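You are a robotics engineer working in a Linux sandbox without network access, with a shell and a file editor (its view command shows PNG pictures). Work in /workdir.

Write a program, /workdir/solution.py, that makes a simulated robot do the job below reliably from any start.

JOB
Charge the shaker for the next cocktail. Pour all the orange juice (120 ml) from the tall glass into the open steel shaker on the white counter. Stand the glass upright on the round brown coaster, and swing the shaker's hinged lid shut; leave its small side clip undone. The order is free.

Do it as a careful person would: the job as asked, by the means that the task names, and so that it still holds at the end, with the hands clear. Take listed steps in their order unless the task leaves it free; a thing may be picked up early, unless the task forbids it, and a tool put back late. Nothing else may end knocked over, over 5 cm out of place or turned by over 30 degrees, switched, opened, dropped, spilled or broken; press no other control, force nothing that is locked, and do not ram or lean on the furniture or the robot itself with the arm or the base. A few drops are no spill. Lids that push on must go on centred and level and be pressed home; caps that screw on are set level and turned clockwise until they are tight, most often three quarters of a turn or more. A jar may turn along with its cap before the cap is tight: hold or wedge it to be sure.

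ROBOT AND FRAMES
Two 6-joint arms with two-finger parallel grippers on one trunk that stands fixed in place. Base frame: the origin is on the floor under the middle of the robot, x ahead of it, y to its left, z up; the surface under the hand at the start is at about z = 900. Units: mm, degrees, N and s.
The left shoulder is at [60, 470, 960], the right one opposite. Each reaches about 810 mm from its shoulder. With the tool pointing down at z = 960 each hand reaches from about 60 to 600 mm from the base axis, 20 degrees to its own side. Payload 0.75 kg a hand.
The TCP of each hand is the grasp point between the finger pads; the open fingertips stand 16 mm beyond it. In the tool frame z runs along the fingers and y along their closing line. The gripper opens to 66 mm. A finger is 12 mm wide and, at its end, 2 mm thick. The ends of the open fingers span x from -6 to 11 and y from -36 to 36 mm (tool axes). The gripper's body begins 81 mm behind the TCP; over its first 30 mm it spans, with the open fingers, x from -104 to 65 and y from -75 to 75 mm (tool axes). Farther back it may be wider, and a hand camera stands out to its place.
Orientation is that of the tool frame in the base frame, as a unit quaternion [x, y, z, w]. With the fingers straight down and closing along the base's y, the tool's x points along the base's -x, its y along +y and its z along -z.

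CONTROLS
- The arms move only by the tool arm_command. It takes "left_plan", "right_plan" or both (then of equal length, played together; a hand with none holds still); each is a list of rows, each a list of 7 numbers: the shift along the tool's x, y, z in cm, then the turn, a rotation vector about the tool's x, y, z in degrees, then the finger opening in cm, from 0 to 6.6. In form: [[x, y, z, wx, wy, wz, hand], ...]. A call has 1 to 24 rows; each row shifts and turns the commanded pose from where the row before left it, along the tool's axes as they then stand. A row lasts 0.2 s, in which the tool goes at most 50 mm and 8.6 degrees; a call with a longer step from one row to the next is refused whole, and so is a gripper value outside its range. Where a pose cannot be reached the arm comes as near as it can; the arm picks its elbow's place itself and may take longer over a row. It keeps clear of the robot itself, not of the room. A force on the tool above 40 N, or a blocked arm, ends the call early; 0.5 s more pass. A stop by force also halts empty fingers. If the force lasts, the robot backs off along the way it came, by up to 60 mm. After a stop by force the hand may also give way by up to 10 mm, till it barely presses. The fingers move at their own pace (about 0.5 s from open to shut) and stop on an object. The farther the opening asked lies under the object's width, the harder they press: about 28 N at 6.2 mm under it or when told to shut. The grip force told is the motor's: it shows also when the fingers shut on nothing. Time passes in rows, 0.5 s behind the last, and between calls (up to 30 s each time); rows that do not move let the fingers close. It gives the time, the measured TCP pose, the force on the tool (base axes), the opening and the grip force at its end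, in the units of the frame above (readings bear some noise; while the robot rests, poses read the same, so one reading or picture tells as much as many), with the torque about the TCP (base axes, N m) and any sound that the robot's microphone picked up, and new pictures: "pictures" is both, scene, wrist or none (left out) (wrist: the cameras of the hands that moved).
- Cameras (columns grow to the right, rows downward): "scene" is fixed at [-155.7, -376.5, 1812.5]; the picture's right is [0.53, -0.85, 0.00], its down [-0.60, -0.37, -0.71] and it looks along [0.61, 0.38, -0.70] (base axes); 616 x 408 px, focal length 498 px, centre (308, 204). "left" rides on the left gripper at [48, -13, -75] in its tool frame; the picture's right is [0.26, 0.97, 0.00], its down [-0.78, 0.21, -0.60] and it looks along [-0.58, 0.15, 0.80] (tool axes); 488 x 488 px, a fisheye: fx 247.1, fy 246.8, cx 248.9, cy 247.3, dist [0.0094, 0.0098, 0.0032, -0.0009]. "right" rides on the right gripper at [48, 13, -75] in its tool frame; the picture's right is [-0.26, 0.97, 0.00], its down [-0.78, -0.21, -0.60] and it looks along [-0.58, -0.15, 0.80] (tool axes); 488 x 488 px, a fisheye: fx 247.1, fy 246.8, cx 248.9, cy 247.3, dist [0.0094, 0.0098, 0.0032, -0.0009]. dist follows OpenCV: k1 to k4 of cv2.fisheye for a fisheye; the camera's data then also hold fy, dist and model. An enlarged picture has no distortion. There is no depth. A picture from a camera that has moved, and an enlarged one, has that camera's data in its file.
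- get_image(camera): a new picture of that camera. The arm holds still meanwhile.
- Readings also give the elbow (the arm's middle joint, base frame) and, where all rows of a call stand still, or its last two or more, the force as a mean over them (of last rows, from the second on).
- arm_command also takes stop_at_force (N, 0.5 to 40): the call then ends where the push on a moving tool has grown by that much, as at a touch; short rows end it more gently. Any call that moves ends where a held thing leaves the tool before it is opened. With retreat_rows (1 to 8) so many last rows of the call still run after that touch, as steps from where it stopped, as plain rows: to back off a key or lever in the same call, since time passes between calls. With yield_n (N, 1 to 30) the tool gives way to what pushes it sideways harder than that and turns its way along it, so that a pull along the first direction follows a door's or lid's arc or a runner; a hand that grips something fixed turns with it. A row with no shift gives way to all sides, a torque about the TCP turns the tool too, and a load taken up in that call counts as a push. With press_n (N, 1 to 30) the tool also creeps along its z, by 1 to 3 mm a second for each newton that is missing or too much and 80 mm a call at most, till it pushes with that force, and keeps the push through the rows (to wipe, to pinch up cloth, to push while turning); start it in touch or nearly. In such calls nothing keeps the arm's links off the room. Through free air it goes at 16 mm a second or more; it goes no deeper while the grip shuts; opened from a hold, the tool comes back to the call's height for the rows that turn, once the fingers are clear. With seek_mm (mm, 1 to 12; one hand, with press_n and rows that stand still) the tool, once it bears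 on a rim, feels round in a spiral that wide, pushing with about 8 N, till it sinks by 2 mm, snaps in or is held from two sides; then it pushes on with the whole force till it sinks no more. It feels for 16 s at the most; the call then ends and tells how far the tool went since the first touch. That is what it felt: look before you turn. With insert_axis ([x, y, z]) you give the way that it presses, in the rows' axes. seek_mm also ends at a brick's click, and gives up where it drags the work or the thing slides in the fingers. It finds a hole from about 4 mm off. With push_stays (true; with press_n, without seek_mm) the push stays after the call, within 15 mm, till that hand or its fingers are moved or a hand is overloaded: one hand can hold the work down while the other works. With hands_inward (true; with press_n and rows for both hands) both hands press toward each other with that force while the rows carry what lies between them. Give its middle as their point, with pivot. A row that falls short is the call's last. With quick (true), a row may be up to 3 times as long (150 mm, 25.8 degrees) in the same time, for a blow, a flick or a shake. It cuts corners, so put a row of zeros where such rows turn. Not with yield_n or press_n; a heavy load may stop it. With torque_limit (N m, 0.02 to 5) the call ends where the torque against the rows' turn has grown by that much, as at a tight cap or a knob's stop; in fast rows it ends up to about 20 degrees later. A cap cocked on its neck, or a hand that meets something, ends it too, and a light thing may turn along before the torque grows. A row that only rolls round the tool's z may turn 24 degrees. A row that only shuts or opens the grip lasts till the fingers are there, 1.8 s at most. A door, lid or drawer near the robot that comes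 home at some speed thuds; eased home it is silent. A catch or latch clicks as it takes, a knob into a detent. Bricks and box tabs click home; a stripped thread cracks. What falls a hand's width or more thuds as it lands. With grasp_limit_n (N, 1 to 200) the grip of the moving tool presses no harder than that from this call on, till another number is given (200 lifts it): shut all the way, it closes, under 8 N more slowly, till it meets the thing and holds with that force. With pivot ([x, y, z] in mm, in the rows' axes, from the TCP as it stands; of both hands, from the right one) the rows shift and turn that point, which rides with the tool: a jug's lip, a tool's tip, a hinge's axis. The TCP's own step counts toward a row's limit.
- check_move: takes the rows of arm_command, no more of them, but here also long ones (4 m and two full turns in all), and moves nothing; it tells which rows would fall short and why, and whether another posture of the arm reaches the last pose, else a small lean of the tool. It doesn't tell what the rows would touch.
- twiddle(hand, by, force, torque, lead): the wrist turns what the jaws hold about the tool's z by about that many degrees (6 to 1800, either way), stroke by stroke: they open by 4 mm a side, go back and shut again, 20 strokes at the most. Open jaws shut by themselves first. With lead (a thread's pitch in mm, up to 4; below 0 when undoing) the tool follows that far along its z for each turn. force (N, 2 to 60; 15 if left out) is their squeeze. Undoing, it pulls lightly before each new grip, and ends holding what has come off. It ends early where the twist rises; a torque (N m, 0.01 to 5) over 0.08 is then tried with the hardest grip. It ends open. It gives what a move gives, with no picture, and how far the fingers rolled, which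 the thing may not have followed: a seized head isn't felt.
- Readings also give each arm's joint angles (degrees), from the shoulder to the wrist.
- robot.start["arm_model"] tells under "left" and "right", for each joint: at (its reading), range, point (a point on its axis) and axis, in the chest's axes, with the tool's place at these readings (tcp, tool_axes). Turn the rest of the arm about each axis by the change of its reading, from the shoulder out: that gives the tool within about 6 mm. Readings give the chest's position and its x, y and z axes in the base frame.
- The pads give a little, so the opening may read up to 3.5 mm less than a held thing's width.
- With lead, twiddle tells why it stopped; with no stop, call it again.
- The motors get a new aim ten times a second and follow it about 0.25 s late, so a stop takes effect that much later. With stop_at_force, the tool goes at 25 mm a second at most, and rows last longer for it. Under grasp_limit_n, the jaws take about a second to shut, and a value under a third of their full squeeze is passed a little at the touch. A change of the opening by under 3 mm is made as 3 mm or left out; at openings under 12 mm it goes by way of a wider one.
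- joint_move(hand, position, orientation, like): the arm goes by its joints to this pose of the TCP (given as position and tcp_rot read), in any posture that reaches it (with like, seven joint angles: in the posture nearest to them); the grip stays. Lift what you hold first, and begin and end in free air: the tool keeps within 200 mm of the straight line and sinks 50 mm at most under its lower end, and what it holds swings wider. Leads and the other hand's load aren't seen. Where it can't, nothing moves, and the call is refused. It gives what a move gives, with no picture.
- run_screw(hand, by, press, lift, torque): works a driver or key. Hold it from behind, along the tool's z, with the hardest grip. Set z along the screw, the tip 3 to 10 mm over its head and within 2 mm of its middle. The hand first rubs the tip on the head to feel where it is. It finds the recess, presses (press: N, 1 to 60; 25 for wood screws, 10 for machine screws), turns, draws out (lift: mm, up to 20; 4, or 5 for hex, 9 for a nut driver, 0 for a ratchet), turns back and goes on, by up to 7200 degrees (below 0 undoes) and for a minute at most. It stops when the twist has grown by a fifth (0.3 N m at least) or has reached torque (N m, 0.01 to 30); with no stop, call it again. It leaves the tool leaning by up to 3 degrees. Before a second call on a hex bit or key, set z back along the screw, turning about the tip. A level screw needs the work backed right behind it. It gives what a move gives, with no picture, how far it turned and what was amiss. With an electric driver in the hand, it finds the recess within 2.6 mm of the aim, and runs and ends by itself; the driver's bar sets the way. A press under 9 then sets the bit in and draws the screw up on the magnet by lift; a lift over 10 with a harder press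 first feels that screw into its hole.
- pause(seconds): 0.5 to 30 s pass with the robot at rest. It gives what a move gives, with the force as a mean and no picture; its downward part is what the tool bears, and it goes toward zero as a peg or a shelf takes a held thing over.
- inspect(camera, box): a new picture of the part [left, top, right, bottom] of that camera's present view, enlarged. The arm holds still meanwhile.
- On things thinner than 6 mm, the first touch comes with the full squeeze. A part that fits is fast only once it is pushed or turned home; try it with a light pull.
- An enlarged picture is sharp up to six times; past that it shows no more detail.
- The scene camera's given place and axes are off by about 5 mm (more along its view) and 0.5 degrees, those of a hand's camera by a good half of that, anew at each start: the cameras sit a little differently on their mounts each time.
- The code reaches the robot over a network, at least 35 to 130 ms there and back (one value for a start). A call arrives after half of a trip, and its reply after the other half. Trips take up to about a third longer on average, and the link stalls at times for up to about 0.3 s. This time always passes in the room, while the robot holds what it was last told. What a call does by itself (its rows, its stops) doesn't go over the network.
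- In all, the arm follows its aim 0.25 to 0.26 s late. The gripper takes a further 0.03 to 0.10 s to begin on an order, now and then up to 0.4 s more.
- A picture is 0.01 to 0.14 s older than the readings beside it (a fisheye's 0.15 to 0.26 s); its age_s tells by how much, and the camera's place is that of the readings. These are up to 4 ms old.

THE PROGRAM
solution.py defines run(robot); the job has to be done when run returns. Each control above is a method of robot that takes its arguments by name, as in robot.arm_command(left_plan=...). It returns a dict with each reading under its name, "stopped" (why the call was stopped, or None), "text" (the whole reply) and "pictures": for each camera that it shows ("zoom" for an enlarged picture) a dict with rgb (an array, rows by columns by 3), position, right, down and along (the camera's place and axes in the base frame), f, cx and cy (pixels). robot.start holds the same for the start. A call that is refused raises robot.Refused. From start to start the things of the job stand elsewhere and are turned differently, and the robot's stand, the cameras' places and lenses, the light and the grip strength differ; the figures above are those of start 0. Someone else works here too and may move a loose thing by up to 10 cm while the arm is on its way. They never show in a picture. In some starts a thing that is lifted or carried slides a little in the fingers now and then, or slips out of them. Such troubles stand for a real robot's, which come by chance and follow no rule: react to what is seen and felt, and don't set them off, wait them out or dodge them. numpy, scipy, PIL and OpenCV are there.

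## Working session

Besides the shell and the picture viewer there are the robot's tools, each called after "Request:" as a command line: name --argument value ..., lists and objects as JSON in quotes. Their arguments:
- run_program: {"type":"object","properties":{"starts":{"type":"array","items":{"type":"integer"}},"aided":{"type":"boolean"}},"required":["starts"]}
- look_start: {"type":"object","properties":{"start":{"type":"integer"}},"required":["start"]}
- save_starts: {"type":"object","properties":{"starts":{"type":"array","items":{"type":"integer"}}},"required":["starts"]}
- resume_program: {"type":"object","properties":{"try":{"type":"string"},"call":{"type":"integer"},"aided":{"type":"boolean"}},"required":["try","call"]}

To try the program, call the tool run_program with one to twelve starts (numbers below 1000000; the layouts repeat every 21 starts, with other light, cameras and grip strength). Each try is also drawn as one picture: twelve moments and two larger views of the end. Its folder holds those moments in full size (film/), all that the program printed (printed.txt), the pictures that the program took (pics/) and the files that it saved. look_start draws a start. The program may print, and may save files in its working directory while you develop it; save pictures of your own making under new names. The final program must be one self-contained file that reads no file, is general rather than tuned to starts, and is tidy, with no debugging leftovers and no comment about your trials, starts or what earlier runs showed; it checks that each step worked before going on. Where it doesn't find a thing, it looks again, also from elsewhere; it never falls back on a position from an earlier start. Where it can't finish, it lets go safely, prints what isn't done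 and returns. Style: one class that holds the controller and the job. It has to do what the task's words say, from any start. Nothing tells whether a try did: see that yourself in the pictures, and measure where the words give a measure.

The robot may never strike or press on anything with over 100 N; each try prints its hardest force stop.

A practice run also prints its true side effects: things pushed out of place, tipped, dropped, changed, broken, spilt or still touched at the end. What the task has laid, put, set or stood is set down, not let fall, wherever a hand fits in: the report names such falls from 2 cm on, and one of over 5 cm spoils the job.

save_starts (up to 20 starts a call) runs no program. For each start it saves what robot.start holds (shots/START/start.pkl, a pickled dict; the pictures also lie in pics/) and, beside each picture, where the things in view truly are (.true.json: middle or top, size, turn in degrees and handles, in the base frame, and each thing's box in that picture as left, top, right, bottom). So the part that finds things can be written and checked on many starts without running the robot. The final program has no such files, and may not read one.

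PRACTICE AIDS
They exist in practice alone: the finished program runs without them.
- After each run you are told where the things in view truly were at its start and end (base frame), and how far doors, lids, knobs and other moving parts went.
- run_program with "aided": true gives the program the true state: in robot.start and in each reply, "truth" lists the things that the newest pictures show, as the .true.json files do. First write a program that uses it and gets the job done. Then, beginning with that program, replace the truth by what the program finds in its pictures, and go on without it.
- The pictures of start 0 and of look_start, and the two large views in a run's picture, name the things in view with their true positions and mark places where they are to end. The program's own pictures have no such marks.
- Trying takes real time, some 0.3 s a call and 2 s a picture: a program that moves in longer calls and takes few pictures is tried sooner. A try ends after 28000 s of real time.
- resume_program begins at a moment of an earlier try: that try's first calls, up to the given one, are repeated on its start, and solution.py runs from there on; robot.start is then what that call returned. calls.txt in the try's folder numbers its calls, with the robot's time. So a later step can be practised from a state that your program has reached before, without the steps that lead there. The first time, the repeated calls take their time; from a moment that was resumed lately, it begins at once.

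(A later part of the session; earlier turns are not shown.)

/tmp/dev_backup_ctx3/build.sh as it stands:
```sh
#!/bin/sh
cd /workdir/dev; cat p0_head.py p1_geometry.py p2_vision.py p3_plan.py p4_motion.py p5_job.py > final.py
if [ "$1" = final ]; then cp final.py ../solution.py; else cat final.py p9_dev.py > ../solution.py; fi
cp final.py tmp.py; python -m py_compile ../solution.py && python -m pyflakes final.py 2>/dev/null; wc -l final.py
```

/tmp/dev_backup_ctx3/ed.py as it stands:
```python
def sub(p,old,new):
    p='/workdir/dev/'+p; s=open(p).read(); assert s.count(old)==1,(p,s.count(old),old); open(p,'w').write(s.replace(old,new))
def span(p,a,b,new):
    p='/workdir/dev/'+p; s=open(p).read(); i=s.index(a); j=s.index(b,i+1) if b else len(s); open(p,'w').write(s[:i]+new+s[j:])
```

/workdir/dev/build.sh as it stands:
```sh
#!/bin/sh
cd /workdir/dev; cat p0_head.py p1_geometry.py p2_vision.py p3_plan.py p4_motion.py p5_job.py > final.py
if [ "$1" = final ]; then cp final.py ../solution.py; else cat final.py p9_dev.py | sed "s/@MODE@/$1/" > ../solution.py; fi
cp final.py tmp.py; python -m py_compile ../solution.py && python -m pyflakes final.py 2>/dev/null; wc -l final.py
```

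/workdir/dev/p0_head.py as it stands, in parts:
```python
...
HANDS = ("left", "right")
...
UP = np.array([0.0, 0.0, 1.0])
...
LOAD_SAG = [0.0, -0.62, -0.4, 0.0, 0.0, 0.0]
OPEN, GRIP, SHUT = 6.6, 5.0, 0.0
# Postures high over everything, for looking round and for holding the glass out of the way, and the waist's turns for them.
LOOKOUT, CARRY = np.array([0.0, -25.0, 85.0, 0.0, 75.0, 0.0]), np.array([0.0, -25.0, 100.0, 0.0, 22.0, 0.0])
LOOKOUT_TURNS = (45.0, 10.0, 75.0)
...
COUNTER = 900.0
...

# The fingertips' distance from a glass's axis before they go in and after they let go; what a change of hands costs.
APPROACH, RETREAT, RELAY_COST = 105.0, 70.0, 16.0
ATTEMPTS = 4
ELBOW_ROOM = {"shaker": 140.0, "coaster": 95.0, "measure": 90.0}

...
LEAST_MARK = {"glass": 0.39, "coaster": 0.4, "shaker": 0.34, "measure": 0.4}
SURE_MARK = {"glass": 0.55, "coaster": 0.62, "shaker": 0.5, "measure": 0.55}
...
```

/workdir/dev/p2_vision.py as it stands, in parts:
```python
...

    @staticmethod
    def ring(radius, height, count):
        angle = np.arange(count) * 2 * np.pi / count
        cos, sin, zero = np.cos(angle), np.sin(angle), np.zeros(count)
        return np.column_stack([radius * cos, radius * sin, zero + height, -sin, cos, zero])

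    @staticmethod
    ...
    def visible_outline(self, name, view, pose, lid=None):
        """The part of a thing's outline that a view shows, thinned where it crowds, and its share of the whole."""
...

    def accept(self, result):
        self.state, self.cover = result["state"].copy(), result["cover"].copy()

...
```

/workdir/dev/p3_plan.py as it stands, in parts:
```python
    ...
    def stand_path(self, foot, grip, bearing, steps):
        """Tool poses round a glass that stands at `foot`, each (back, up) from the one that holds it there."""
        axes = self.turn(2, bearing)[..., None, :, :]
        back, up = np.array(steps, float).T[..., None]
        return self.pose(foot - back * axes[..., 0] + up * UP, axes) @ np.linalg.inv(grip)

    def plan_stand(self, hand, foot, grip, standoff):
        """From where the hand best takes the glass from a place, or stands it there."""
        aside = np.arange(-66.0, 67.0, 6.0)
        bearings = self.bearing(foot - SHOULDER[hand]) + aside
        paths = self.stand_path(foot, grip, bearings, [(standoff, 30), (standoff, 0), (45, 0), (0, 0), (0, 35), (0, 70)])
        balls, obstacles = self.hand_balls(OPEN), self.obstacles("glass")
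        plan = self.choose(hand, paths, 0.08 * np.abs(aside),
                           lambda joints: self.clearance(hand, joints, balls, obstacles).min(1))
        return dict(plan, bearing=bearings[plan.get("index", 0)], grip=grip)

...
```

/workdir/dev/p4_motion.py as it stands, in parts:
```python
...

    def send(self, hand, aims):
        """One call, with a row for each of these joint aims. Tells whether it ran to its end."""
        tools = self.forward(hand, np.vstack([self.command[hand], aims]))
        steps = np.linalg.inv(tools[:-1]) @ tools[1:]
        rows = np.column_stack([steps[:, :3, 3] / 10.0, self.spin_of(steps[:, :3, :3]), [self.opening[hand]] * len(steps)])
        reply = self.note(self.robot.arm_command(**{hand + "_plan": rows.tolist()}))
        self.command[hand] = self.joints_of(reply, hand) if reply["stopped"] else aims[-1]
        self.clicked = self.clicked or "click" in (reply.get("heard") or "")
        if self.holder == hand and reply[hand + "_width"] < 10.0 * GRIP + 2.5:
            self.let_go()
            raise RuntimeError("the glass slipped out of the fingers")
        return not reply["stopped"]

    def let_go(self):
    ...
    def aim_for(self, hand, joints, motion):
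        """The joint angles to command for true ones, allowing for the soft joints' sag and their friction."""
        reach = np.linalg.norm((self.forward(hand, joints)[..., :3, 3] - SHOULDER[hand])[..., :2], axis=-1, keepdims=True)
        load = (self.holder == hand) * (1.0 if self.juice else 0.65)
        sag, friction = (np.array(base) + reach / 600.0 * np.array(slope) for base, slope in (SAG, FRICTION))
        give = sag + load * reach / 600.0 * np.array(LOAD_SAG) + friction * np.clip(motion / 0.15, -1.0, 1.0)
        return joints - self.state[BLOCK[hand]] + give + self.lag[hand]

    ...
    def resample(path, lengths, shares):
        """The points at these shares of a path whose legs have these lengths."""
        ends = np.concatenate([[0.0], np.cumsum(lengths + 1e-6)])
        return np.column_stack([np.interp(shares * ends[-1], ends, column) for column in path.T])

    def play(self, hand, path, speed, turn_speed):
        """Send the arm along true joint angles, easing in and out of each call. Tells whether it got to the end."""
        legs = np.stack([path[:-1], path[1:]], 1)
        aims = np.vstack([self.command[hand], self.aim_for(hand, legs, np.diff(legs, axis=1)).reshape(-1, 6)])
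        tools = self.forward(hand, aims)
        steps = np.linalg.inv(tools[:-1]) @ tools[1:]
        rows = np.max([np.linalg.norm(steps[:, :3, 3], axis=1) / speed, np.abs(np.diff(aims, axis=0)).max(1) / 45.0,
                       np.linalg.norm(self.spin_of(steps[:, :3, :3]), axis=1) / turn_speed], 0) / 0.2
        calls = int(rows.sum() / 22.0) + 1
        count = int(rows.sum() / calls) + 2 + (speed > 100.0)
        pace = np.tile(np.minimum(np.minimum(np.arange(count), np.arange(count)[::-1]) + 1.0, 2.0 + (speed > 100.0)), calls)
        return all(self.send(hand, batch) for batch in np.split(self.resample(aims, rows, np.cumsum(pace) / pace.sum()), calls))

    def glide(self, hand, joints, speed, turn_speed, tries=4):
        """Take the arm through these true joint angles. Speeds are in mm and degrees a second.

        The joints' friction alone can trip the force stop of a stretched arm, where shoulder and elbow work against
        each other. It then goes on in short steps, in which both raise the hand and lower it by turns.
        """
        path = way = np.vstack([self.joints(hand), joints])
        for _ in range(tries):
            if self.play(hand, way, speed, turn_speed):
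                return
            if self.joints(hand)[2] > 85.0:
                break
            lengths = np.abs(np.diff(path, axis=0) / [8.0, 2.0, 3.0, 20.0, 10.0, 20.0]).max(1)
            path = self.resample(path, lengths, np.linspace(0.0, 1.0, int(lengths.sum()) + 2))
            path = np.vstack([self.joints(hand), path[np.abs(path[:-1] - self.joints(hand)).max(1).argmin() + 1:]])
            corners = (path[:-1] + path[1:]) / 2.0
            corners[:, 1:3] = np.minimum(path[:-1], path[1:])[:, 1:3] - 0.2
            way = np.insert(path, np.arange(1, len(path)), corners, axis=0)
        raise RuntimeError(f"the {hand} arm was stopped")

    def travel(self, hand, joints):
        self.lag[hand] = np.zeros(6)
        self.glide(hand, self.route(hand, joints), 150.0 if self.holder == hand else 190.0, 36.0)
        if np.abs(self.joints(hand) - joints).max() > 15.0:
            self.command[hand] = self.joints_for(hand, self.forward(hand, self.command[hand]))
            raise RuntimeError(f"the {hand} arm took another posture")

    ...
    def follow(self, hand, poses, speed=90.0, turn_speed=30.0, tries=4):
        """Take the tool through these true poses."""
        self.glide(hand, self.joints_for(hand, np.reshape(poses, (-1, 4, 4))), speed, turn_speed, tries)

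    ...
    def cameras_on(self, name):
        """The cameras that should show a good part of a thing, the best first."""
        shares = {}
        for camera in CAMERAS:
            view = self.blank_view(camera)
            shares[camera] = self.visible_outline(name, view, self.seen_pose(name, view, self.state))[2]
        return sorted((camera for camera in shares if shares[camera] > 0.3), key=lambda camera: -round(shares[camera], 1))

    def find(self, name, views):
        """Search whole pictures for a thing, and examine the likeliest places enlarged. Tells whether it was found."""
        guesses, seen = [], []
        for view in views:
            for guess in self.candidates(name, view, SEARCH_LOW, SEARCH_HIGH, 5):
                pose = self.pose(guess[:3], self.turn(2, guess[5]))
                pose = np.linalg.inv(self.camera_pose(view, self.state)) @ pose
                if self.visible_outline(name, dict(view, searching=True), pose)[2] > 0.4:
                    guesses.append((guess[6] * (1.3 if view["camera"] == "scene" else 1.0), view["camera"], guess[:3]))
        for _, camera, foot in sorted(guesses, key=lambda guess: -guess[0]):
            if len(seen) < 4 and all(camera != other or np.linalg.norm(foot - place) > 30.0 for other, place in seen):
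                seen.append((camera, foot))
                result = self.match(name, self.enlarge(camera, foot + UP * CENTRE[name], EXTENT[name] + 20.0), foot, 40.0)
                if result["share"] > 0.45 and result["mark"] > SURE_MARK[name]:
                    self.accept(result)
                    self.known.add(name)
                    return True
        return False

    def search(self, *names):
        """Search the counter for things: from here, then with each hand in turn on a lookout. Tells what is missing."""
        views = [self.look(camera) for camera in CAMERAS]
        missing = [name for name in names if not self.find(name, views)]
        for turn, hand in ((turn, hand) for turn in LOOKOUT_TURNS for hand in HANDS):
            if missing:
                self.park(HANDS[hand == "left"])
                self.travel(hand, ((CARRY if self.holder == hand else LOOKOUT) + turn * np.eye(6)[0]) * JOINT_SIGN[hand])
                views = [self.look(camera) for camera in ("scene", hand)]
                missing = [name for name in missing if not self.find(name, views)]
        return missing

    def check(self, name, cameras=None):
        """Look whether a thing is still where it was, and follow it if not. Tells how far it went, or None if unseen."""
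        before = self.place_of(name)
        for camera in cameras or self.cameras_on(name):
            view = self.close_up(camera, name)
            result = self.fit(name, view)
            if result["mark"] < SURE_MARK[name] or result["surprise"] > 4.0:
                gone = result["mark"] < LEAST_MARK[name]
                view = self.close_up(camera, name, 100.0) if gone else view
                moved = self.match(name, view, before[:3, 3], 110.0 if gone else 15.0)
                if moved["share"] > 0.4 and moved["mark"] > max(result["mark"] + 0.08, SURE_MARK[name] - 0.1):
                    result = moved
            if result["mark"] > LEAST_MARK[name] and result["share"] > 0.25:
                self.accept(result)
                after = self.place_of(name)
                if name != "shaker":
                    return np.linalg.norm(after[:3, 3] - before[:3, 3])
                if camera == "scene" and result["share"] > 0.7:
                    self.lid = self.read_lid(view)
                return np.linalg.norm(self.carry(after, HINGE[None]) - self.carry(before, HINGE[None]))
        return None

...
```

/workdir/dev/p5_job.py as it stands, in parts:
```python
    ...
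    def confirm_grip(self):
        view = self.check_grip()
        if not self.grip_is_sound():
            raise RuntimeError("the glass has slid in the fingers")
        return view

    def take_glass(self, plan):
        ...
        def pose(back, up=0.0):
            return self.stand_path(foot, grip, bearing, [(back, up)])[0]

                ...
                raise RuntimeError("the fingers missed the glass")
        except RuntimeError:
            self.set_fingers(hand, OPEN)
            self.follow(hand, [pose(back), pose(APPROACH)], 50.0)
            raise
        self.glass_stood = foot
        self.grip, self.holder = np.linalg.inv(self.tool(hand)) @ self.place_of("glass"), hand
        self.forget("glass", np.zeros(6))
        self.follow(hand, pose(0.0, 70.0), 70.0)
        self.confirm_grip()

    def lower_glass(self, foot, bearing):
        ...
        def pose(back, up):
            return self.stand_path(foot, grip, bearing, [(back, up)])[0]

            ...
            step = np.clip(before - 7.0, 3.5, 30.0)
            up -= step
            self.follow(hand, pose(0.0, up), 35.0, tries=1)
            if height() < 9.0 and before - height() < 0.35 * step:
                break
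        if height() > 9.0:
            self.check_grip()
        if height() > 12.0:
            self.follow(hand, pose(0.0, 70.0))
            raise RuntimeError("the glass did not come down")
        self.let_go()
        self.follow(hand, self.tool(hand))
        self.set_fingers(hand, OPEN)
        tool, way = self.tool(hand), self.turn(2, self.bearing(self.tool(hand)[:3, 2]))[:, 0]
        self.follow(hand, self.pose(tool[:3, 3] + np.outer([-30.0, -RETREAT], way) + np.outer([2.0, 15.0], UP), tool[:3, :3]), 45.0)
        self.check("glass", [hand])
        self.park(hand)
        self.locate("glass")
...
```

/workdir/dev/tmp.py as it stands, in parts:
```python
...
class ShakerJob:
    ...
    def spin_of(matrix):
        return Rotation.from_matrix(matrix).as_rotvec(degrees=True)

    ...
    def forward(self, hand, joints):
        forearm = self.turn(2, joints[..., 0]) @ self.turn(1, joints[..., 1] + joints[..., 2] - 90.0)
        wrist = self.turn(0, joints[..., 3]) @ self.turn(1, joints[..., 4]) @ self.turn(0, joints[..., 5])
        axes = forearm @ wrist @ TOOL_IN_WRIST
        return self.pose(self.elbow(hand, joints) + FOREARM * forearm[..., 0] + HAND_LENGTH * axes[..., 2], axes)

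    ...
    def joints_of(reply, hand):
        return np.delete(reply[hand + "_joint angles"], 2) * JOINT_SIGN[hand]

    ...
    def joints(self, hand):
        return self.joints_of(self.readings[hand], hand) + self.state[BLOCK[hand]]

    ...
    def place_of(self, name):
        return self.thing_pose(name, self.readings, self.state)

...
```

```bash
cd /workdir; cut -c1-170 runs/013_start19/dev.txt | sed -n 1,110p; cat runs/013_start19/printed.txt | head -30
```

```text
[0 0s] survey
[0 0s]   fit fingers left m 0.95 sh 1.00 su 0.8 
[0 0s]   fit fingers right m 0.98 sh 1.00 su 0.8 
[0 0s] search glass shaker coaster measure
[4 0s]   match glass scene 40.0 m 0.92 sh 1.00 err [16 10  0] tilt 0/0
[5 0s]   match shaker scene 40.0 m 0.74 sh 1.00 err [13  9  0] yaw 1
[6 0s]   match coaster scene 40.0 m 0.51 sh 1.00 err [ 6 12 -1]
[7 0s]   match coaster scene 40.0 m 0.00 sh 0.00 err [-484   94 -900]
[8 0s]   match coaster right 40.0 m 0.92 sh 0.45 err [7 7 0]
[9 0s]   match measure scene 40.0 m 0.78 sh 1.00 err [17  7  0]
[9 0s] pour_juice
[10 0s]   fit shaker scene m 0.72 sh 1.00 su 1.0 err [13 10 -1] yaw 1
[10 0s]   lid read 95.0 true 95.0
[11 0s]   fit coaster scene m 0.46 sh 1.00 su 1.7 err [ 9 10 -1]
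[11 0s]   match coaster scene 15.0 m 0.43 sh 1.00 err [10 12 -1]
[12 0s]   fit glass scene m 0.87 sh 1.00 su 0.9 err [10  9  1] tilt 0/0
[12 0s]  plan {'cost': 3, 'hand': 'right', 'gap': 19, 'bearing': 28}  [ 58  28  98  49 -41 -38] [ 52  41  65  68 -27 -63]
[12 0s] take_glass
[13 13s]  travel right [ 58  28  98  49 -41 -38] off [-0.1 -0.5 -0.   0.2  0.  -0.9]
[15 14s]   fit glass right m 0.76 sh 1.00 su 2.8 err [1 4 1] tilt 0/0
[18 17s]   fit glass right m 0.73 sh 1.00 su 0.8 err [1 3 1] tilt 0/0
[20 19s]   fit glass right m 0.67 sh 1.00 su 0.8 err [1 3 1] tilt 0/0
[22 20s]   fit glass right m 0.64 sh 1.00 su 0.6 err [1 3 1] tilt 0/0
[25 26s] STOP arm_command stopped in row 10 (right hand): the force on the tool passed its limit at 40 N (the readin
[26 28s] STOP arm_command stopped in row 9 (right hand): the force on the tool passed its limit at 40 N (the reading
[27 32s] STOP arm_command stopped in row 14 (right hand): the force on the tool passed its limit at 40 N (the readin
[28 35s] STOP arm_command stopped in row 14 (right hand): the force on the tool passed its limit at 40 N (the readin
[28 35s] PRINT Setback in pour_juice: the right arm was stopped
[28 35s] pour_juice
[29 35s]   fit shaker scene m 0.70 sh 1.00 su 0.6 err [0 2 0] yaw 1
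[29 35s]   lid read 95.0 true 95.0
[30 35s]   fit coaster scene m 0.61 sh 0.77 su 1.1 err [-1  4 -1]
[30 35s]   match coaster scene 15.0 m 0.60 sh 0.77 err [-1  4  0]
[31 35s]   fit shaker scene m 0.69 sh 1.00 su 0.4 err [-1  2  0] yaw 1
[31 35s]   lid read 95.0 true 95.0
[31 35s]  plan {'cost': 14, 'hand': 'right', 'gap': 12, 'bearing': 104, 'side': -90, 'offset': -9}  [ 57  21  77  91  47 -97] [53 30 70 99 57 15]
[32 38s] STOP arm_command stopped in row 5 (right hand): the force on the tool passed its limit at 40 N (the reading
[33 40s] STOP arm_command stopped in row 7 (right hand): the force on the tool passed its limit at 40 N (the reading
[34 42s] STOP arm_command stopped in row 8 (right hand): the force on the tool passed its limit at 40 N (the reading
[35 44s] STOP arm_command stopped in row 6 (right hand): the force on the tool passed its limit at 40 N (the reading
[35 44s]  travel right [ 57  21  77  91  47 -97] off [ -4.4  22.2  -7.  -27.  -70.2  38.6]
[35 44s] PRINT Setback in pour_juice: the right arm was stopped
[35 44s] pour_juice
[36 44s]   fit shaker scene m 0.69 sh 1.00 su 0.4 err [-1  2  0] yaw 1
[36 44s]   lid read 95.0 true 95.0
[37 44s]   fit coaster scene m 0.65 sh 0.73 su 0.7 err [-1  4 -1]
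[38 44s]   fit shaker scene m 0.68 sh 1.00 su 0.3 err [-1  2  0] yaw 1
[38 44s]   lid read 95.0 true 95.0
[38 44s]  plan {'cost': 14, 'hand': 'right', 'gap': 12, 'bearing': 104, 'side': -90, 'offset': -9}  [ 57  21  77  91  47 -97] [53 30 70 99 57 15]
[39 47s] STOP arm_command stopped in row 5 (right hand): the force on the tool passed its limit at 40 N (the reading
[40 50s] STOP arm_command stopped in row 9 (right hand): the force on the tool passed its limit at 40 N (the reading
[41 51s] STOP arm_command stopped in row 6 (right hand): the force on the tool passed its limit at 40 N (the reading
[42 53s] STOP arm_command stopped in row 7 (right hand): the force on the tool passed its limit at 40 N (the reading
[42 53s]  travel right [ 57  21  77  91  47 -97] off [ -5.5  20.2  -7.  -26.3 -63.3  37.1]
[42 53s] PRINT Setback in pour_juice: the right arm was stopped
[42 53s] pour_juice
[43 53s]   fit shaker scene m 0.68 sh 1.00 su 0.3 err [-1  2  0] yaw 1
[43 53s]   lid read 95.0 true 95.0
[44 53s]   fit coaster scene m 0.68 sh 0.77 su 0.6 err [-2  4 -1]
[45 53s]   fit shaker scene m 0.67 sh 1.00 su 0.2 err [-1  2  0] yaw 1
[45 53s]   lid read 95.0 true 95.0
[45 53s]  plan {'cost': 14, 'hand': 'right', 'gap': 12, 'bearing': 104, 'side': -90, 'offset': -9}  [ 57  21  77  91  47 -97] [53 30 70 99 57 15]
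[46 56s] STOP arm_command stopped in row 5 (right hand): the force on the tool passed its limit at 40 N (the reading
[47 58s] STOP arm_command stopped in row 6 (right hand): the force on the tool passed its limit at 40 N (the reading
[48 60s] STOP arm_command stopped in row 8 (right hand): the force on the tool passed its limit at 40 N (the reading
[49 62s] STOP arm_command stopped in row 6 (right hand): the force on the tool passed its limit at 40 N (the reading
[49 62s]  travel right [ 57  21  77  91  47 -97] off [ -5.8  19.3  -5.  -25.  -60.1  35.4]
[49 62s] PRINT Setback in pour_juice: the right arm was stopped
[49 62s] clear_away
[49 62s] put_down right
[50 62s]   fit shaker scene m 0.67 sh 1.00 su 0.2 err [-2  2  0] yaw 1
[50 62s]   lid read 95.0 true 95.0
[51 62s]   fit coaster scene m 0.71 sh 0.77 su 0.5 err [-2  4 -1]
[51 62s]  plan {'cost': 7, 'hand': 'right', 'gap': 19, 'bearing': 62}  [ 25  33  89 -60 -44  48] [ 29  40  67 -73 -34  66]
[52 68s]  travel right [ 29  40  67 -73 -34  66] off [ 0.  -0.3  0.   1.5 -0.2 -1.6]
[52 68s] lower_glass
[53 68s]   fit glass right m 0.76 sh 0.99 su 2.9 err [ 4 -3  2] tilt 12/13
[62 81s] TRUTH moved glass [606.0, -37.0, 976.0] [606.0, -34.0, 975.0] yaw -75.0 -75.0 tilt 0
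[64 84s]   fit glass right m 0.85 sh 1.00 su 0.8 err [ 5 -4  0] tilt 0/0
[66 91s]  travel right [  0 -19  90   0 110   0] off [-2.7 -0.9  1.4  2.1 -1.3 -2. ]
[67 91s]   fit glass scene m 0.81 sh 0.83 su 1.6 err [1 1 0] tilt 0/0
[68 91s]   fit glass scene m 0.79 sh 0.83 su 0.4 err [1 2 0] tilt 0/0
[69 91s]   fit coaster scene m 0.58 sh 0.81 su 1.0 err [-3  2 -1]
[69 91s]   match coaster scene 15.0 m 0.68 sh 0.77 err [-1  2  0]
[70 91s]   fit shaker scene m 0.71 sh 1.00 su 0.2 err [-2  1  0] yaw 1
[70 91s]   lid read 95.0 true 95.0
[70 91s] pour_juice
[71 91s]   fit shaker scene m 0.72 sh 1.00 su 0.1 err [-2  1  0] yaw 1
[71 91s]   lid read 95.0 true 95.0
[72 91s]   fit coaster scene m 0.68 sh 0.81 su 0.5 err [-1  2  0]
[73 91s]   fit glass scene m 0.78 sh 0.83 su 0.3 err [0 2 0] tilt 0/0
[73 91s]  plan {'cost': 3, 'hand': 'right', 'gap': 21, 'bearing': 63}  [ 23  29  96 -60 -47  46] [ 30  41  66 -74 -34  67]
[73 91s] take_glass
[74 97s] TEXT right hand out of reach, approached as far as the arm can: row 17 (row 17: the arm can't take that pose from this posture; short by 19.0 mm and 4.0 degrees)
[74 97s]  travel right [ 23  29  96 -60 -47  46] off [  5.5 -30.5  15.   -1.7  48.5   9.8]
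[74 97s] PRINT Setback in pour_juice: the right arm took another posture
[74 97s] pour_juice
[75 97s]   fit shaker scene m 0.71 sh 1.00 su 0.2 err [-2  1  0] yaw 1
[75 97s]   lid read 95.0 true 95.0
[76 97s]   fit coaster scene m 0.71 sh 0.81 su 0.5 err [-1  2 -1]
[77 97s]   fit glass right m 0.86 sh 1.00 su 0.5 err [0 1 0] tilt 0/0
[77 97s]  plan {'cost': 3, 'hand': 'right', 'gap': 21, 'bearing': 63}  [ 23  29  96 -60 -47  46] [ 30  41  66 -74 -34  67]
[77 97s] take_glass
[79 107s]  travel right [ 23  29  96 -60 -47  46] off [  5.7 -30.9  14.2  14.2  49.1  -5.7]
[79 107s] PRINT Setback in pour_juice: the right arm took another posture
[79 107s] pour_juice
[80 107s]   fit shaker scene m 0.72 sh 1.00 su 0.1 err [-2  1  0] yaw 1
[80 107s]   lid read 95.0 true 95.0
[81 107s]   fit coaster scene m 0.75 sh 0.81 su 0.5 err [-2  2 -1]
[82 107s]   fit glass right m 0.85 sh 1.00 su 0.2 err [0 2 0] tilt 0/0
```

```bash
cd /workdir/dev; cat > /tmp/e1.py <<'EOF'
from ed import *
sub('p4_motion.py','''        self.command[hand] = self.joints_of(reply, hand) if reply["stopped"] else aims[-1]
''','''        short = "out of reach" in reply["text"]
        self.command[hand] = self.aim_for(hand, self.joints(hand), 0.0) if short else aims[-1]
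        if reply["stopped"]:
            self.command[hand] = self.joints_of(reply, hand)
''')
sub('p4_motion.py','''        return not reply["stopped"]
''','''        return not (reply["stopped"] or short)
''')
span('p4_motion.py','    def play(','    def glide(','''    def play(self, hand, path, speed, turn_speed):
        """Send the arm along true joint angles, easing in and out of each call, and slowly through a straight wrist.

        Tells whether it got to the end.
        """
        legs = np.stack([path[:-1], path[1:]], 1)
        aims = np.vstack([self.command[hand], self.aim_for(hand, legs, np.diff(legs, axis=1)).reshape(-1, 6)])
        aims = np.vstack([*np.linspace(aims[:-1], aims[1:], 8, False, axis=1), aims[-1]])
        shifts, turns = self.steps_between(hand, aims)
        joint_speed = np.where(np.abs(aims[1:, 4]) < 12.0, 16.0, 45.0)
        rows = np.max([np.linalg.norm(shifts, axis=1) / speed, np.linalg.norm(turns, axis=1) / turn_speed,
                       np.abs(np.diff(aims, axis=0)).max(1) / joint_speed], 0) / ROW_TIME
        calls, ramp = int(rows.sum() / 22.0) + 1, 2 + (speed > 100.0)
        count = int(rows.sum() / calls) + ramp
        pace = np.tile(np.minimum(np.minimum(np.arange(count), np.arange(count)[::-1]) + 1.0, ramp), calls)
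        aims = self.resample(aims, rows, np.cumsum(pace) / pace.sum())
        return all(self.send(hand, batch) for batch in np.split(aims, calls))

''')
sub('p4_motion.py','''        tools = self.forward(hand, np.vstack([self.command[hand], aims]))
        steps = np.linalg.inv(tools[:-1]) @ tools[1:]
        rows = np.column_stack([steps[:, :3, 3] / 10.0, self.spin_of(steps[:, :3, :3]), [self.opening[hand]] * len(steps)])
''','''        shifts, turns = self.steps_between(hand, np.vstack([self.command[hand], aims]))
        rows = np.column_stack([shifts / 10.0, turns, np.full(len(aims), self.opening[hand])])
''')
sub('p4_motion.py','''    def send(self, hand, aims):''','''    def steps_between(self, hand, aims):
        """The tool's shifts and turns, in its own axes, from each of these joint aims to the next."""
        tools = self.forward(hand, aims)
        steps = np.linalg.inv(tools[:-1]) @ tools[1:]
        return steps[:, :3, 3], self.spin_of(steps[:, :3, :3])

    def send(self, hand, aims):''')
sub('p4_motion.py','''        each other. It then goes on in short steps, in which both raise the hand and lower it by turns.
        """
        path = way = np.vstack([self.joints(hand), joints])
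        for _ in range(tries):
            if self.play(hand, way, speed, turn_speed):
''','''        each other. It then goes on slowly, in short steps in which both raise the hand and lower it by turns.
        """
        path = way = np.vstack([self.joints(hand), joints])
        for slowing in range(1, tries + 1):
            if self.play(hand, way, speed / slowing, turn_speed / slowing):
''')
sub('p4_motion.py','''    def travel(self, hand, joints):
        self.lag[hand] = np.zeros(6)
''','''    def raise_glass(self):
        """Ease the held glass straight up, if it is low over the counter."""
        rise, tool = COUNTER + LIFT - self.place_of("glass")[2, 3], self.tool(self.holder)
        if rise > 0.7 * LIFT:
            self.follow(self.holder, self.pose(tool[:3, 3] + rise * UP, tool[:3, :3]), 25.0)

    def travel(self, hand, joints):
        if self.holder == hand:
            self.raise_glass()
        self.lag[hand] = np.zeros(6)
''')
sub('p5_job.py','''        self.follow(hand, pose(0.0, 70.0), 70.0)
        self.confirm_grip()''','''        self.raise_glass()
        self.confirm_grip()''')
sub('p5_job.py','''            self.follow(hand, pose(0.0, 70.0))
            raise RuntimeError("the glass did not come down")''','''            self.follow(hand, pose(0.0, LIFT), 25.0)
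            raise RuntimeError("the glass did not come down")''')
sub('p3_plan.py','''        paths = self.stand_path(foot, grip, bearings, [(standoff, 30), (standoff, 0), (45, 0), (0, 0), (0, 35), (0, 70)])
''','''        steps = [(standoff, 30), (standoff, 0), (45, 0), (0, 0), (0, LIFT / 2), (0, LIFT)]
        paths = self.stand_path(foot, grip, bearings, steps)
''')
sub('p0_head.py','''# The fingertips' distance from a glass's axis before they go in and after they let go; what a change of hands costs.
APPROACH, RETREAT, RELAY_COST = 105.0, 70.0, 16.0
ATTEMPTS = 4
''','''# The hand's distance from the glass before it goes in and after it lets go, and the height that it lifts it by.
APPROACH, RETREAT, LIFT = 105.0, 70.0, 70.0
# What a change of hands costs in a plan, how far from the other things it needs to be, and the tries for a step.
RELAY_COST, ATTEMPTS = 16.0, 4
''')
sub('p0_head.py','''OPEN, GRIP, SHUT = 6.6, 5.0, 0.0
''','''OPEN, GRIP, SHUT = 6.6, 5.0, 0.0
ROW_TIME = 0.2
''')
# partly hidden things
sub('p4_motion.py','''        return sorted((camera for camera in shares if shares[camera] > 0.3), key=lambda camera: -round(shares[camera], 1))
''','''        return sorted((camera for camera in shares if shares[camera] > 0.2), key=lambda one: -round(shares[one], 1))
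''')
sub('p4_motion.py','''                if result["share"] > 0.45 and result["mark"] > SURE_MARK[name]:
''','''                if self.evidence(result) > SURE_MARK[name]:
''')
sub('p4_motion.py','''                if self.visible_outline(name, dict(view, searching=True), pose)[2] > 0.4:
''','''                if self.visible_outline(name, dict(view, searching=True), pose)[2] > 0.2:
''')
sub('p4_motion.py','''            if result["mark"] > LEAST_MARK[name] and result["share"] > 0.25:
''','''            if self.evidence(result) > LEAST_MARK[name]:
''')
sub('p4_motion.py','''for turn in LOOKOUT_TURNS for hand in HANDS):''','''for turn in LOOKOUT_TURNS for hand in HANDS[::-1]):''')
sub('p2_vision.py','''    def accept(self, result):''','''    @staticmethod
    def evidence(result):
        """A fit's mark, which counts for less where little of the outline was in view."""
        return result["mark"] * np.sqrt(min(result["share"] / 0.45, 1.0))

    def accept(self, result):''')
EOF
python /tmp/e1.py && ./build.sh; cat t_search.py | head -40; cat stub.py
```

```text
import sys,pickle,json,time,glob; sys.path.insert(0,'dev')
from core_vision import *
NM={'glass':'tall glass','coaster':'coaster','shaker':'left steel shaker','measure':'spirit measure'}
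def truth(T,n):
    t=T[NM[n]]; p=np.array([*t['centre'][:2],900.]); y=0
    if n=='shaker': y=t['yaw']; p+=ShakerJob.turn(2,y)@[0,-5,0]
    return p,y
if __name__=='__main__':
  for s in range(int(sys.argv[1]),int(sys.argv[2])):
    st=pickle.load(open(f'shots/{s}/start.pkl','rb')); T={t['name']:t for t in json.load(open(f'shots/{s}/pics/000_scene.true.json'))['things']}
    J=ShakerJob(None); v=J.make_view('scene',st['pictures']['scene'],{h:st for h in HANDS}); o=f'{s:3d}'; t0=time.time()
    for n in NM:
        C=J.candidates(n,v,(230,-620),(800,560),4); p,y=truth(T,n)
        ok=[np.linalg.norm(c[:2]-p[:2])<45 and (n!='shaker' or abs((c[5]-y+180)%360-180)<25) for c in C]
        k=ok.index(True) if any(ok) else -1
        o+=f" | {n[:3]} #{k} {C[k][6]:.2f}/{max(c[6] for c,g in zip(C,ok) if not g):.2f}"
    print(o,round(time.time()-t0,1))
import pickle,sys,numpy as np,importlib.util
class Stub:
    class Refused(Exception): pass
    def __init__(s,n): s.start=pickle.load(open(f'/workdir/shots/{n}/start.pkl','rb'))
def load(path='/workdir/solution.py'):
    sp=importlib.util.spec_from_file_location('sol',path); m=importlib.util.module_from_spec(sp); sp.loader.exec_module(m); return mTraceback (most recent call last):
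  File "/tmp/e1.py", line 1, in <module>
    from ed import *
ModuleNotFoundError: No module named 'ed'
```

```bash
cd /workdir/dev; PYTHONPATH=. python /tmp/e1.py && ./build.sh
```

```text
1271 final.py
```

Request:
run_program --starts '[12,19,21,23,24,25,26,27,28,29,30,35]' --aided true

```text
start 12: the program ran to its end; ended at 181 s after 114 calls; force stops 0; side effects: none; picture: runs/020_start12/film.png
truly, at the start (base frame, mm): tall glass middle [392.0, -120.0, 975.0], turned 50.0 degrees; left steel shaker middle [493.0, 67.0, 982.0], turned -130.0 degrees; coaster middle [545.0, -387.0, 903.0], turned 171.0 degrees; left steel shaker lid middle [536.0, 31.0, 1115.0], turned to 95.0 degrees (shut 0.0, open 105.0); spirit measure middle [364.0, 200.0, 944.0], turned -90.0 degrees; left steel shaker clip middle [414.0, 74.0, 1039.0], turned to 50.0 degrees (shut 0.0, open 50.0)
truly, at the end (base frame, mm): tall glass middle [547.0, -385.0, 981.0], turned 16.0 degrees; left steel shaker middle [493.0, 67.0, 982.0], turned -130.0 degrees; coaster middle [547.0, -387.0, 903.0], turned 171.0 degrees; left steel shaker lid middle [489.0, 71.0, 1058.0], turned to -0.0 degrees (shut 0.0, open 105.0); spirit measure middle [364.0, 200.0, 944.0], turned -90.0 degrees; left steel shaker clip middle [414.0, 74.0, 1039.0], turned to 50.0 degrees (shut 0.0, open 50.0)
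truly, parts that move: left steel shaker lid turns from 0 (shut) to 105 (open) degrees: 95 at the start, -0 to 95 on the way, -0 at the end; left steel shaker clip turns from 0 (shut) to 50 (open) degrees: 50 at the start, 50 to 50 on the way, 50 at the end

start 19: the program ran to its end; ended at 122 s after 82 calls; force stops 0; side effects: none; picture: runs/020_start19/film.png
truly, at the start (base frame, mm): tall glass middle [547.0, 30.0, 975.0], turned -109.0 degrees; left steel shaker middle [363.0, 128.0, 982.0], turned -140.0 degrees; coaster middle [484.0, -94.0, 903.0], turned -126.0 degrees; left steel shaker lid middle [399.0, 84.0, 1115.0], turned to 95.0 degrees (shut 0.0, open 105.0); spirit measure middle [450.0, 348.0, 944.0], turned -90.0 degrees; left steel shaker clip middle [286.0, 148.0, 1039.0], turned to 50.0 degrees (shut 0.0, open 50.0)
truly, at the end (base frame, mm): tall glass middle [481.0, -91.0, 981.0], turned -94.0 degrees; left steel shaker middle [363.0, 128.0, 982.0], turned -140.0 degrees; coaster middle [484.0, -94.0, 903.0], turned -126.0 degrees; left steel shaker lid middle [359.0, 132.0, 1058.0], turned to -0.0 degrees (shut 0.0, open 105.0); spirit measure middle [450.0, 348.0, 944.0], turned -90.0 degrees; left steel shaker clip middle [286.0, 148.0, 1039.0], turned to 50.0 degrees (shut 0.0, open 50.0)
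truly, parts that move: left steel shaker lid turns from 0 (shut) to 105 (open) degrees: 95 at the start, -0 to 95 on the way, -0 at the end; left steel shaker clip turns from 0 (shut) to 50 (open) degrees: 50 at the start, 50 to 50 on the way, 50 at the end

start 21: the program ran to its end; ended at 140 s after 104 calls; force stops 0; side effects: none; picture: runs/020_start21/film.png
truly, at the start (base frame, mm): tall glass middle [460.0, -163.0, 975.0], turned -169.0 degrees; left steel shaker middle [501.0, 2.0, 982.0], turned 12.0 degrees; coaster middle [452.0, -294.0, 903.0], turned -42.0 degrees; left steel shaker lid middle [489.0, 58.0, 1115.0], turned to 95.0 degrees (shut 0.0, open 105.0); spirit measure middle [450.0, 168.0, 944.0], turned -90.0 degrees
truly, at the end (base frame, mm): tall glass middle [453.0, -303.0, 981.0], turned 158.0 degrees; left steel shaker middle [501.0, 2.0, 982.0], turned 12.0 degrees; coaster middle [452.0, -294.0, 903.0], turned -41.0 degrees; left steel shaker lid middle [502.0, -3.0, 1058.0], turned to -0.0 degrees (shut 0.0, open 105.0); spirit measure middle [450.0, 168.0, 944.0], turned -90.0 degrees
truly, parts that move: left steel shaker lid turns from 0 (shut) to 105 (open) degrees: 95 at the start, -0 to 95 on the way, -0 at the end; left steel shaker clip turns from 0 (shut) to 50 (open) degrees: 50 at the start, 50 to 50 on the way, 50 at the end

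start 23: the program ran to its end; ended at 118 s after 74 calls; force stops 0; side effects: none; picture: runs/020_start23/film.png
truly, at the start (base frame, mm): tall glass middle [383.0, -288.0, 975.0], turned 50.0 degrees; left steel shaker middle [349.0, 24.0, 982.0], turned 46.0 degrees; coaster middle [559.0, -337.0, 903.0], turned -58.0 degrees; left steel shaker lid middle [309.0, 64.0, 1115.0], turned to 95.0 degrees (shut 0.0, open 105.0); spirit measure middle [450.0, 236.0, 944.0], turned -90.0 degrees
truly, at the end (base frame, mm): tall glass middle [563.0, -339.0, 981.0], turned 70.0 degrees; left steel shaker middle [349.0, 24.0, 982.0], turned 45.0 degrees; coaster middle [560.0, -337.0, 903.0], turned -58.0 degrees; left steel shaker lid middle [353.0, 20.0, 1058.0], turned to -0.0 degrees (shut 0.0, open 105.0); spirit measure middle [450.0, 236.0, 944.0], turned -90.0 degrees
truly, parts that move: left steel shaker lid turns from 0 (shut) to 105 (open) degrees: 95 at the start, -0 to 95 on the way, -0 at the end; left steel shaker clip turns from 0 (shut) to 50 (open) degrees: 50 at the start, 50 to 50 on the way, 50 at the end

start 24: the program ran to its end; ended at 179 s after 118 calls; force stops 0; side effects: none; picture: runs/020_start24/film.png
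truly, at the start (base frame, mm): tall glass middle [357.0, -114.0, 975.0], turned 1.0 degrees; left steel shaker middle [516.0, 50.0, 982.0], turned 145.0 degrees; coaster middle [581.0, -225.0, 903.0], turned 54.0 degrees; left steel shaker lid middle [483.0, 5.0, 1115.0], turned to 95.0 degrees (shut 0.0, open 105.0); spirit measure middle [404.0, 200.0, 944.0], turned -90.0 degrees; left steel shaker clip middle [515.0, 130.0, 1039.0], turned to 50.0 degrees (shut 0.0, open 50.0)
truly, at the end (base frame, mm): tall glass middle [583.0, -224.0, 981.0], turned -14.0 degrees; left steel shaker middle [516.0, 50.0, 982.0], turned 145.0 degrees; coaster middle [582.0, -225.0, 903.0], turned 55.0 degrees; left steel shaker lid middle [519.0, 55.0, 1058.0], turned to -0.0 degrees (shut 0.0, open 105.0); spirit measure middle [404.0, 200.0, 944.0], turned -90.0 degrees; left steel shaker clip middle [515.0, 130.0, 1039.0], turned to 50.0 degrees (shut 0.0, open 50.0)
truly, parts that move: left steel shaker lid turns from 0 (shut) to 105 (open) degrees: 95 at the start, -0 to 95 on the way, -0 at the end; left steel shaker clip turns from 0 (shut) to 50 (open) degrees: 50 at the start, 50 to 50 on the way, 50 at the end

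start 25: the program ran to its end; ended at 192 s after 130 calls; force stops 0; side effects: none; picture: runs/020_start25/film.png
truly, at the start (base frame, mm): tall glass middle [474.0, -72.0, 975.0], turned -108.0 degrees; left steel shaker middle [598.0, 224.0, 982.0], turned -93.0 degrees; coaster middle [613.0, -137.0, 903.0], turned -170.0 degrees; left steel shaker lid middle [654.0, 221.0, 1115.0], turned to 95.0 degrees (shut 0.0, open 105.0); spirit measure middle [500.0, 347.0, 944.0], turned -90.0 degrees; left steel shaker clip middle [531.0, 181.0, 1039.0], turned to 50.0 degrees (shut 0.0, open 50.0)
truly, at the end (base frame, mm): tall glass middle [611.0, -138.0, 981.0], turned -86.0 degrees; left steel shaker middle [599.0, 222.0, 982.0], turned -95.0 degrees; coaster middle [614.0, -137.0, 903.0], turned -170.0 degrees; left steel shaker lid middle [593.0, 223.0, 1058.0], turned to -0.0 degrees (shut 0.0, open 105.0); spirit measure middle [500.0, 347.0, 944.0], turned -90.0 degrees; left steel shaker clip middle [531.0, 182.0, 1039.0], turned to 50.0 degrees (shut 0.0, open 50.0)
truly, parts that move: left steel shaker lid turns from 0 (shut) to 105 (open) degrees: 95 at the start, -0 to 95 on the way, -0 at the end; left steel shaker clip turns from 0 (shut) to 50 (open) degrees: 50 at the start, 50 to 50 on the way, 50 at the end

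start 26: the program ran to its end; ended at 140 s after 83 calls; force stops 0; side effects: none; picture: runs/020_start26/film.png
truly, at the start (base frame, mm): tall glass middle [513.0, -53.0, 975.0], turned 66.0 degrees; left steel shaker middle [380.0, 123.0, 982.0], turned 176.0 degrees; coaster middle [579.0, -179.0, 903.0], turned 18.0 degrees; left steel shaker lid middle [376.0, 67.0, 1115.0], turned to 95.0 degrees (shut 0.0, open 105.0); spirit measure middle [450.0, 393.0, 944.0], turned -90.0 degrees; left steel shaker clip middle [338.0, 191.0, 1039.0], turned to 50.0 degrees (shut 0.0, open 50.0)
truly, at the end (base frame, mm): tall glass middle [571.0, -187.0, 981.0], turned 67.0 degrees; left steel shaker middle [380.0, 123.0, 982.0], turned 176.0 degrees; coaster middle [579.0, -180.0, 903.0], turned 19.0 degrees; left steel shaker lid middle [380.0, 129.0, 1058.0], turned to -0.0 degrees (shut 0.0, open 105.0); left steel shaker clip middle [338.0, 191.0, 1039.0], turned to 50.0 degrees (shut 0.0, open 50.0)
truly, parts that move: left steel shaker lid turns from 0 (shut) to 105 (open) degrees: 95 at the start, -0 to 95 on the way, -0 at the end; left steel shaker clip turns from 0 (shut) to 50 (open) degrees: 50 at the start, 50 to 50 on the way, 50 at the end

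start 27: the program ran to its end; ended at 121 s after 81 calls; force stops 0; side effects: none; picture: runs/020_start27/film.png
truly, at the start (base frame, mm): tall glass middle [362.0, -203.0, 975.0], turned -108.0 degrees; left steel shaker middle [431.0, -78.0, 982.0], turned -163.0 degrees; coaster middle [504.0, -375.0, 903.0], turned 16.0 degrees; left steel shaker lid middle [447.0, -132.0, 1115.0], turned to 95.0 degrees (shut 0.0, open 105.0); spirit measure middle [331.0, 200.0, 944.0], turned -90.0 degrees
truly, at the end (base frame, mm): tall glass middle [500.0, -375.0, 981.0], turned -176.0 degrees; left steel shaker middle [431.0, -78.0, 982.0], turned -163.0 degrees; coaster middle [505.0, -375.0, 903.0], turned 16.0 degrees; left steel shaker lid middle [429.0, -73.0, 1058.0], turned to -0.0 degrees (shut 0.0, open 105.0); spirit measure middle [331.0, 200.0, 944.0], turned -90.0 degrees
truly, parts that move: left steel shaker lid turns from 0 (shut) to 105 (open) degrees: 95 at the start, -0 to 95 on the way, -0 at the end; left steel shaker clip turns from 0 (shut) to 50 (open) degrees: 50 at the start, 50 to 50 on the way, 50 at the end

start 28: the program ran to its end; ended at 133 s after 80 calls; force stops 0; side effects: none; picture: runs/020_start28/film.png
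truly, at the start (base frame, mm): tall glass middle [427.0, -235.0, 975.0], turned -11.0 degrees; left steel shaker middle [443.0, 17.0, 982.0], turned 142.0 degrees; coaster middle [468.0, -416.0, 903.0], turned -176.0 degrees; left steel shaker lid middle [408.0, -28.0, 1115.0], turned to 95.0 degrees (shut 0.0, open 105.0); left steel shaker clip middle [446.0, 96.0, 1039.0], turned to 50.0 degrees (shut 0.0, open 50.0); spirit measure middle [500.0, 164.0, 944.0], turned -90.0 degrees
truly, at the end (base frame, mm): tall glass middle [473.0, -413.0, 981.0], turned -34.0 degrees; left steel shaker middle [443.0, 17.0, 982.0], turned 142.0 degrees; coaster middle [468.0, -416.0, 903.0], turned -176.0 degrees; left steel shaker lid middle [446.0, 21.0, 1058.0], turned to -0.0 degrees (shut 0.0, open 105.0); left steel shaker clip middle [446.0, 96.0, 1039.0], turned to 50.0 degrees (shut 0.0, open 50.0); spirit measure middle [500.0, 164.0, 944.0], turned -90.0 degrees
truly, parts that move: left steel shaker lid turns from 0 (shut) to 105 (open) degrees: 95 at the start, -0 to 95 on the way, -0 at the end; left steel shaker clip turns from 0 (shut) to 50 (open) degrees: 50 at the start, 50 to 50 on the way, 50 at the end

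start 29: the program ran to its end; ended at 244 s after 156 calls; force stops 0; side effects: none; picture: runs/020_start29/film.png
truly, at the start (base frame, mm): tall glass middle [317.0, -151.0, 975.0], turned 26.0 degrees; left steel shaker middle [431.0, 165.0, 982.0], turned -81.0 degrees; coaster middle [630.0, -286.0, 903.0], turned -1.0 degrees; left steel shaker lid middle [486.0, 174.0, 1115.0], turned to 95.0 degrees (shut 0.0, open 105.0); spirit measure middle [450.0, 282.0, 944.0], turned -90.0 degrees; left steel shaker clip middle [374.0, 109.0, 1039.0], turned to 50.0 degrees (shut 0.0, open 50.0)
truly, at the end (base frame, mm): tall glass middle [629.0, -290.0, 981.0], turned 13.0 degrees; left steel shaker middle [431.0, 165.0, 982.0], turned -81.0 degrees; coaster middle [630.0, -286.0, 903.0], turned -1.0 degrees; left steel shaker lid middle [425.0, 164.0, 1058.0], turned to -0.0 degrees (shut 0.0, open 105.0); spirit measure middle [450.0, 282.0, 944.0], turned -90.0 degrees; left steel shaker clip middle [374.0, 109.0, 1039.0], turned to 50.0 degrees (shut 0.0, open 50.0)
truly, parts that move: left steel shaker lid turns from 0 (shut) to 105 (open) degrees: 95 at the start, -0 to 95 on the way, -0 at the end; left steel shaker clip turns from 0 (shut) to 50 (open) degrees: 50 at the start, 50 to 50 on the way, 50 at the end

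start 30: the program ran to its end; ended at 127 s after 79 calls; force stops 0; side effects: none; picture: runs/020_start30/film.png
truly, at the start (base frame, mm): tall glass middle [401.0, -250.0, 975.0], turned 148.0 degrees; left steel shaker middle [329.0, 92.0, 982.0], turned 84.0 degrees; coaster middle [635.0, -231.0, 903.0], turned 162.0 degrees; left steel shaker lid middle [273.0, 98.0, 1115.0], turned to 95.0 degrees (shut 0.0, open 105.0); left steel shaker clip middle [399.0, 131.0, 1039.0], turned to 50.0 degrees (shut 0.0, open 50.0); spirit measure middle [450.0, 201.0, 944.0], turned -90.0 degrees
truly, at the end (base frame, mm): tall glass middle [635.0, -233.0, 981.0], turned 166.0 degrees; left steel shaker middle [329.0, 92.0, 982.0], turned 84.0 degrees; coaster middle [636.0, -230.0, 903.0], turned 162.0 degrees; left steel shaker lid middle [335.0, 91.0, 1058.0], turned to -0.0 degrees (shut 0.0, open 105.0); left steel shaker clip middle [399.0, 131.0, 1039.0], turned to 50.0 degrees (shut 0.0, open 50.0); spirit measure middle [450.0, 201.0, 944.0], turned -90.0 degrees
truly, parts that move: left steel shaker lid turns from 0 (shut) to 105 (open) degrees: 95 at the start, -0 to 95 on the way, -0 at the end; left steel shaker clip turns from 0 (shut) to 50 (open) degrees: 50 at the start, 50 to 50 on the way, 50 at the end

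start 35: the program ran to its end; ended at 130 s after 80 calls; force stops 0; side effects: none; picture: runs/020_start35/film.png
truly, at the start (base frame, mm): tall glass middle [323.0, -145.0, 975.0], turned -4.0 degrees; left steel shaker middle [469.0, 82.0, 982.0], turned -80.0 degrees; coaster middle [558.0, -242.0, 903.0], turned -72.0 degrees; left steel shaker lid middle [524.0, 92.0, 1115.0], turned to 95.0 degrees (shut 0.0, open 105.0); spirit measure middle [380.0, 300.0, 944.0], turned -90.0 degrees
truly, at the end (base frame, mm): tall glass middle [561.0, -243.0, 981.0], turned -58.0 degrees; left steel shaker middle [469.0, 82.0, 982.0], turned -80.0 degrees; coaster middle [559.0, -242.0, 903.0], turned -72.0 degrees; left steel shaker lid middle [463.0, 81.0, 1058.0], turned to -0.0 degrees (shut 0.0, open 105.0); spirit measure middle [380.0, 300.0, 944.0], turned -90.0 degrees
truly, parts that move: left steel shaker lid turns from 0 (shut) to 105 (open) degrees: 95 at the start, -0 to 95 on the way, -0 at the end; left steel shaker clip turns from 0 (shut) to 50 (open) degrees: 50 at the start, 50 to 50 on the way, 50 at the end
```

```bash
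cd /workdir; grep -E "PRINT|CRASH|TRUTH moved|REFUSED|STOP|out of reach|cpu" runs/020_*/dev.txt | cut -c1-200; grep -c put_down runs/020_*/dev.txt; grep -E "orange" runs/020_*/dev.txt | cut -c1-60
```

```text
runs/020_start12/dev.txt:[58 94s] TRUTH moved glass [446.0, -119.0, 977.0] [449.0, -119.0, 975.0] yaw 52.0 52.0 tilt 0
runs/020_start12/dev.txt:[114 180s] cpu 15
runs/020_start19/dev.txt:[82 121s] cpu 13
runs/020_start21/dev.txt:[83 110s] TRUTH moved glass [456.0, -303.0, 981.0] [453.0, -303.0, 981.0] yaw 153.0 158.0 tilt 0
runs/020_start21/dev.txt:[104 140s] cpu 17
runs/020_start23/dev.txt:[74 117s] cpu 13
runs/020_start24/dev.txt:[118 178s] cpu 15
runs/020_start25/dev.txt:[130 191s] cpu 17
runs/020_start26/dev.txt:[49 91s] TEXT right hand out of reach, approached as far as the arm can: row 10 (row 10: the arm can't take that pose from this posture; short by 15.0 mm and 1.0 degrees)
runs/020_start26/dev.txt:[49 91s] PRINT Setback in stand_glass: the right arm was stopped
runs/020_start26/dev.txt:[63 110s] TRUTH moved glass [577.0, -184.0, 981.0] [571.0, -187.0, 981.0] yaw 54.0 67.0 tilt 0
runs/020_start26/dev.txt:[83 140s] cpu 13
runs/020_start27/dev.txt:[81 121s] cpu 14
runs/020_start28/dev.txt:[80 132s] cpu 13
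runs/020_start29/dev.txt:[29 37s] PRINT Setback in pour_juice: the glass has slid in the fingers
runs/020_start29/dev.txt:[44 54s] TRUTH moved glass [341.0, -89.0, 976.0] [343.0, -91.0, 975.0] yaw 24.0 24.0 tilt 0
runs/020_start29/dev.txt:[156 242s] cpu 19
runs/020_start30/dev.txt:[79 126s] cpu 13
runs/020_start35/dev.txt:[80 130s] cpu 14
runs/020_start12/dev.txt:1
runs/020_start19/dev.txt:0
runs/020_start21/dev.txt:0
runs/020_start23/dev.txt:0
runs/020_start24/dev.txt:1
runs/020_start25/dev.txt:1
runs/020_start26/dev.txt:0
runs/020_start27/dev.txt:0
runs/020_start28/dev.txt:0
runs/020_start29/dev.txt:2
runs/020_start30/dev.txt:0
runs/020_start35/dev.txt:0
runs/020_start12/dev.txt:[33 44s]   orange 0.70
runs/020_start12/dev.txt:[44 72s]   orange 0.00
runs/020_start19/dev.txt:[33 40s]   orange 0.60
runs/020_start19/dev.txt:[46 69s]   orange -0.03
runs/020_start21/dev.txt:[37 45s]   orange 0.60
runs/020_start21/dev.txt:[50 75s]   orange -0.03
runs/020_start23/dev.txt:[30 41s]   orange 0.45
runs/020_start23/dev.txt:[40 66s]   orange -0.03
runs/020_start24/dev.txt:[35 50s]   orange 0.65
runs/020_start24/dev.txt:[48 79s]   orange -0.03
runs/020_start25/dev.txt:[45 52s]   orange 0.78
runs/020_start25/dev.txt:[56 79s]   orange -0.03
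runs/020_start26/dev.txt:[32 43s]   orange 0.59
runs/020_start26/dev.txt:[45 78s]   orange -0.03
runs/020_start27/dev.txt:[35 44s]   orange 0.78
runs/020_start27/dev.txt:[47 73s]   orange -0.03
runs/020_start28/dev.txt:[33 42s]   orange 0.40
runs/020_start28/dev.txt:[45 74s]   orange -0.03
runs/020_start29/dev.txt:[75 106s]   orange 0.57
runs/020_start29/dev.txt:[86 134s]   orange -0.01
runs/020_start30/dev.txt:[33 47s]   orange 0.47
runs/020_start30/dev.txt:[45 77s]   orange -0.03
runs/020_start35/dev.txt:[34 44s]   orange 0.60
runs/020_start35/dev.txt:[48 78s]   orange -0.03
```

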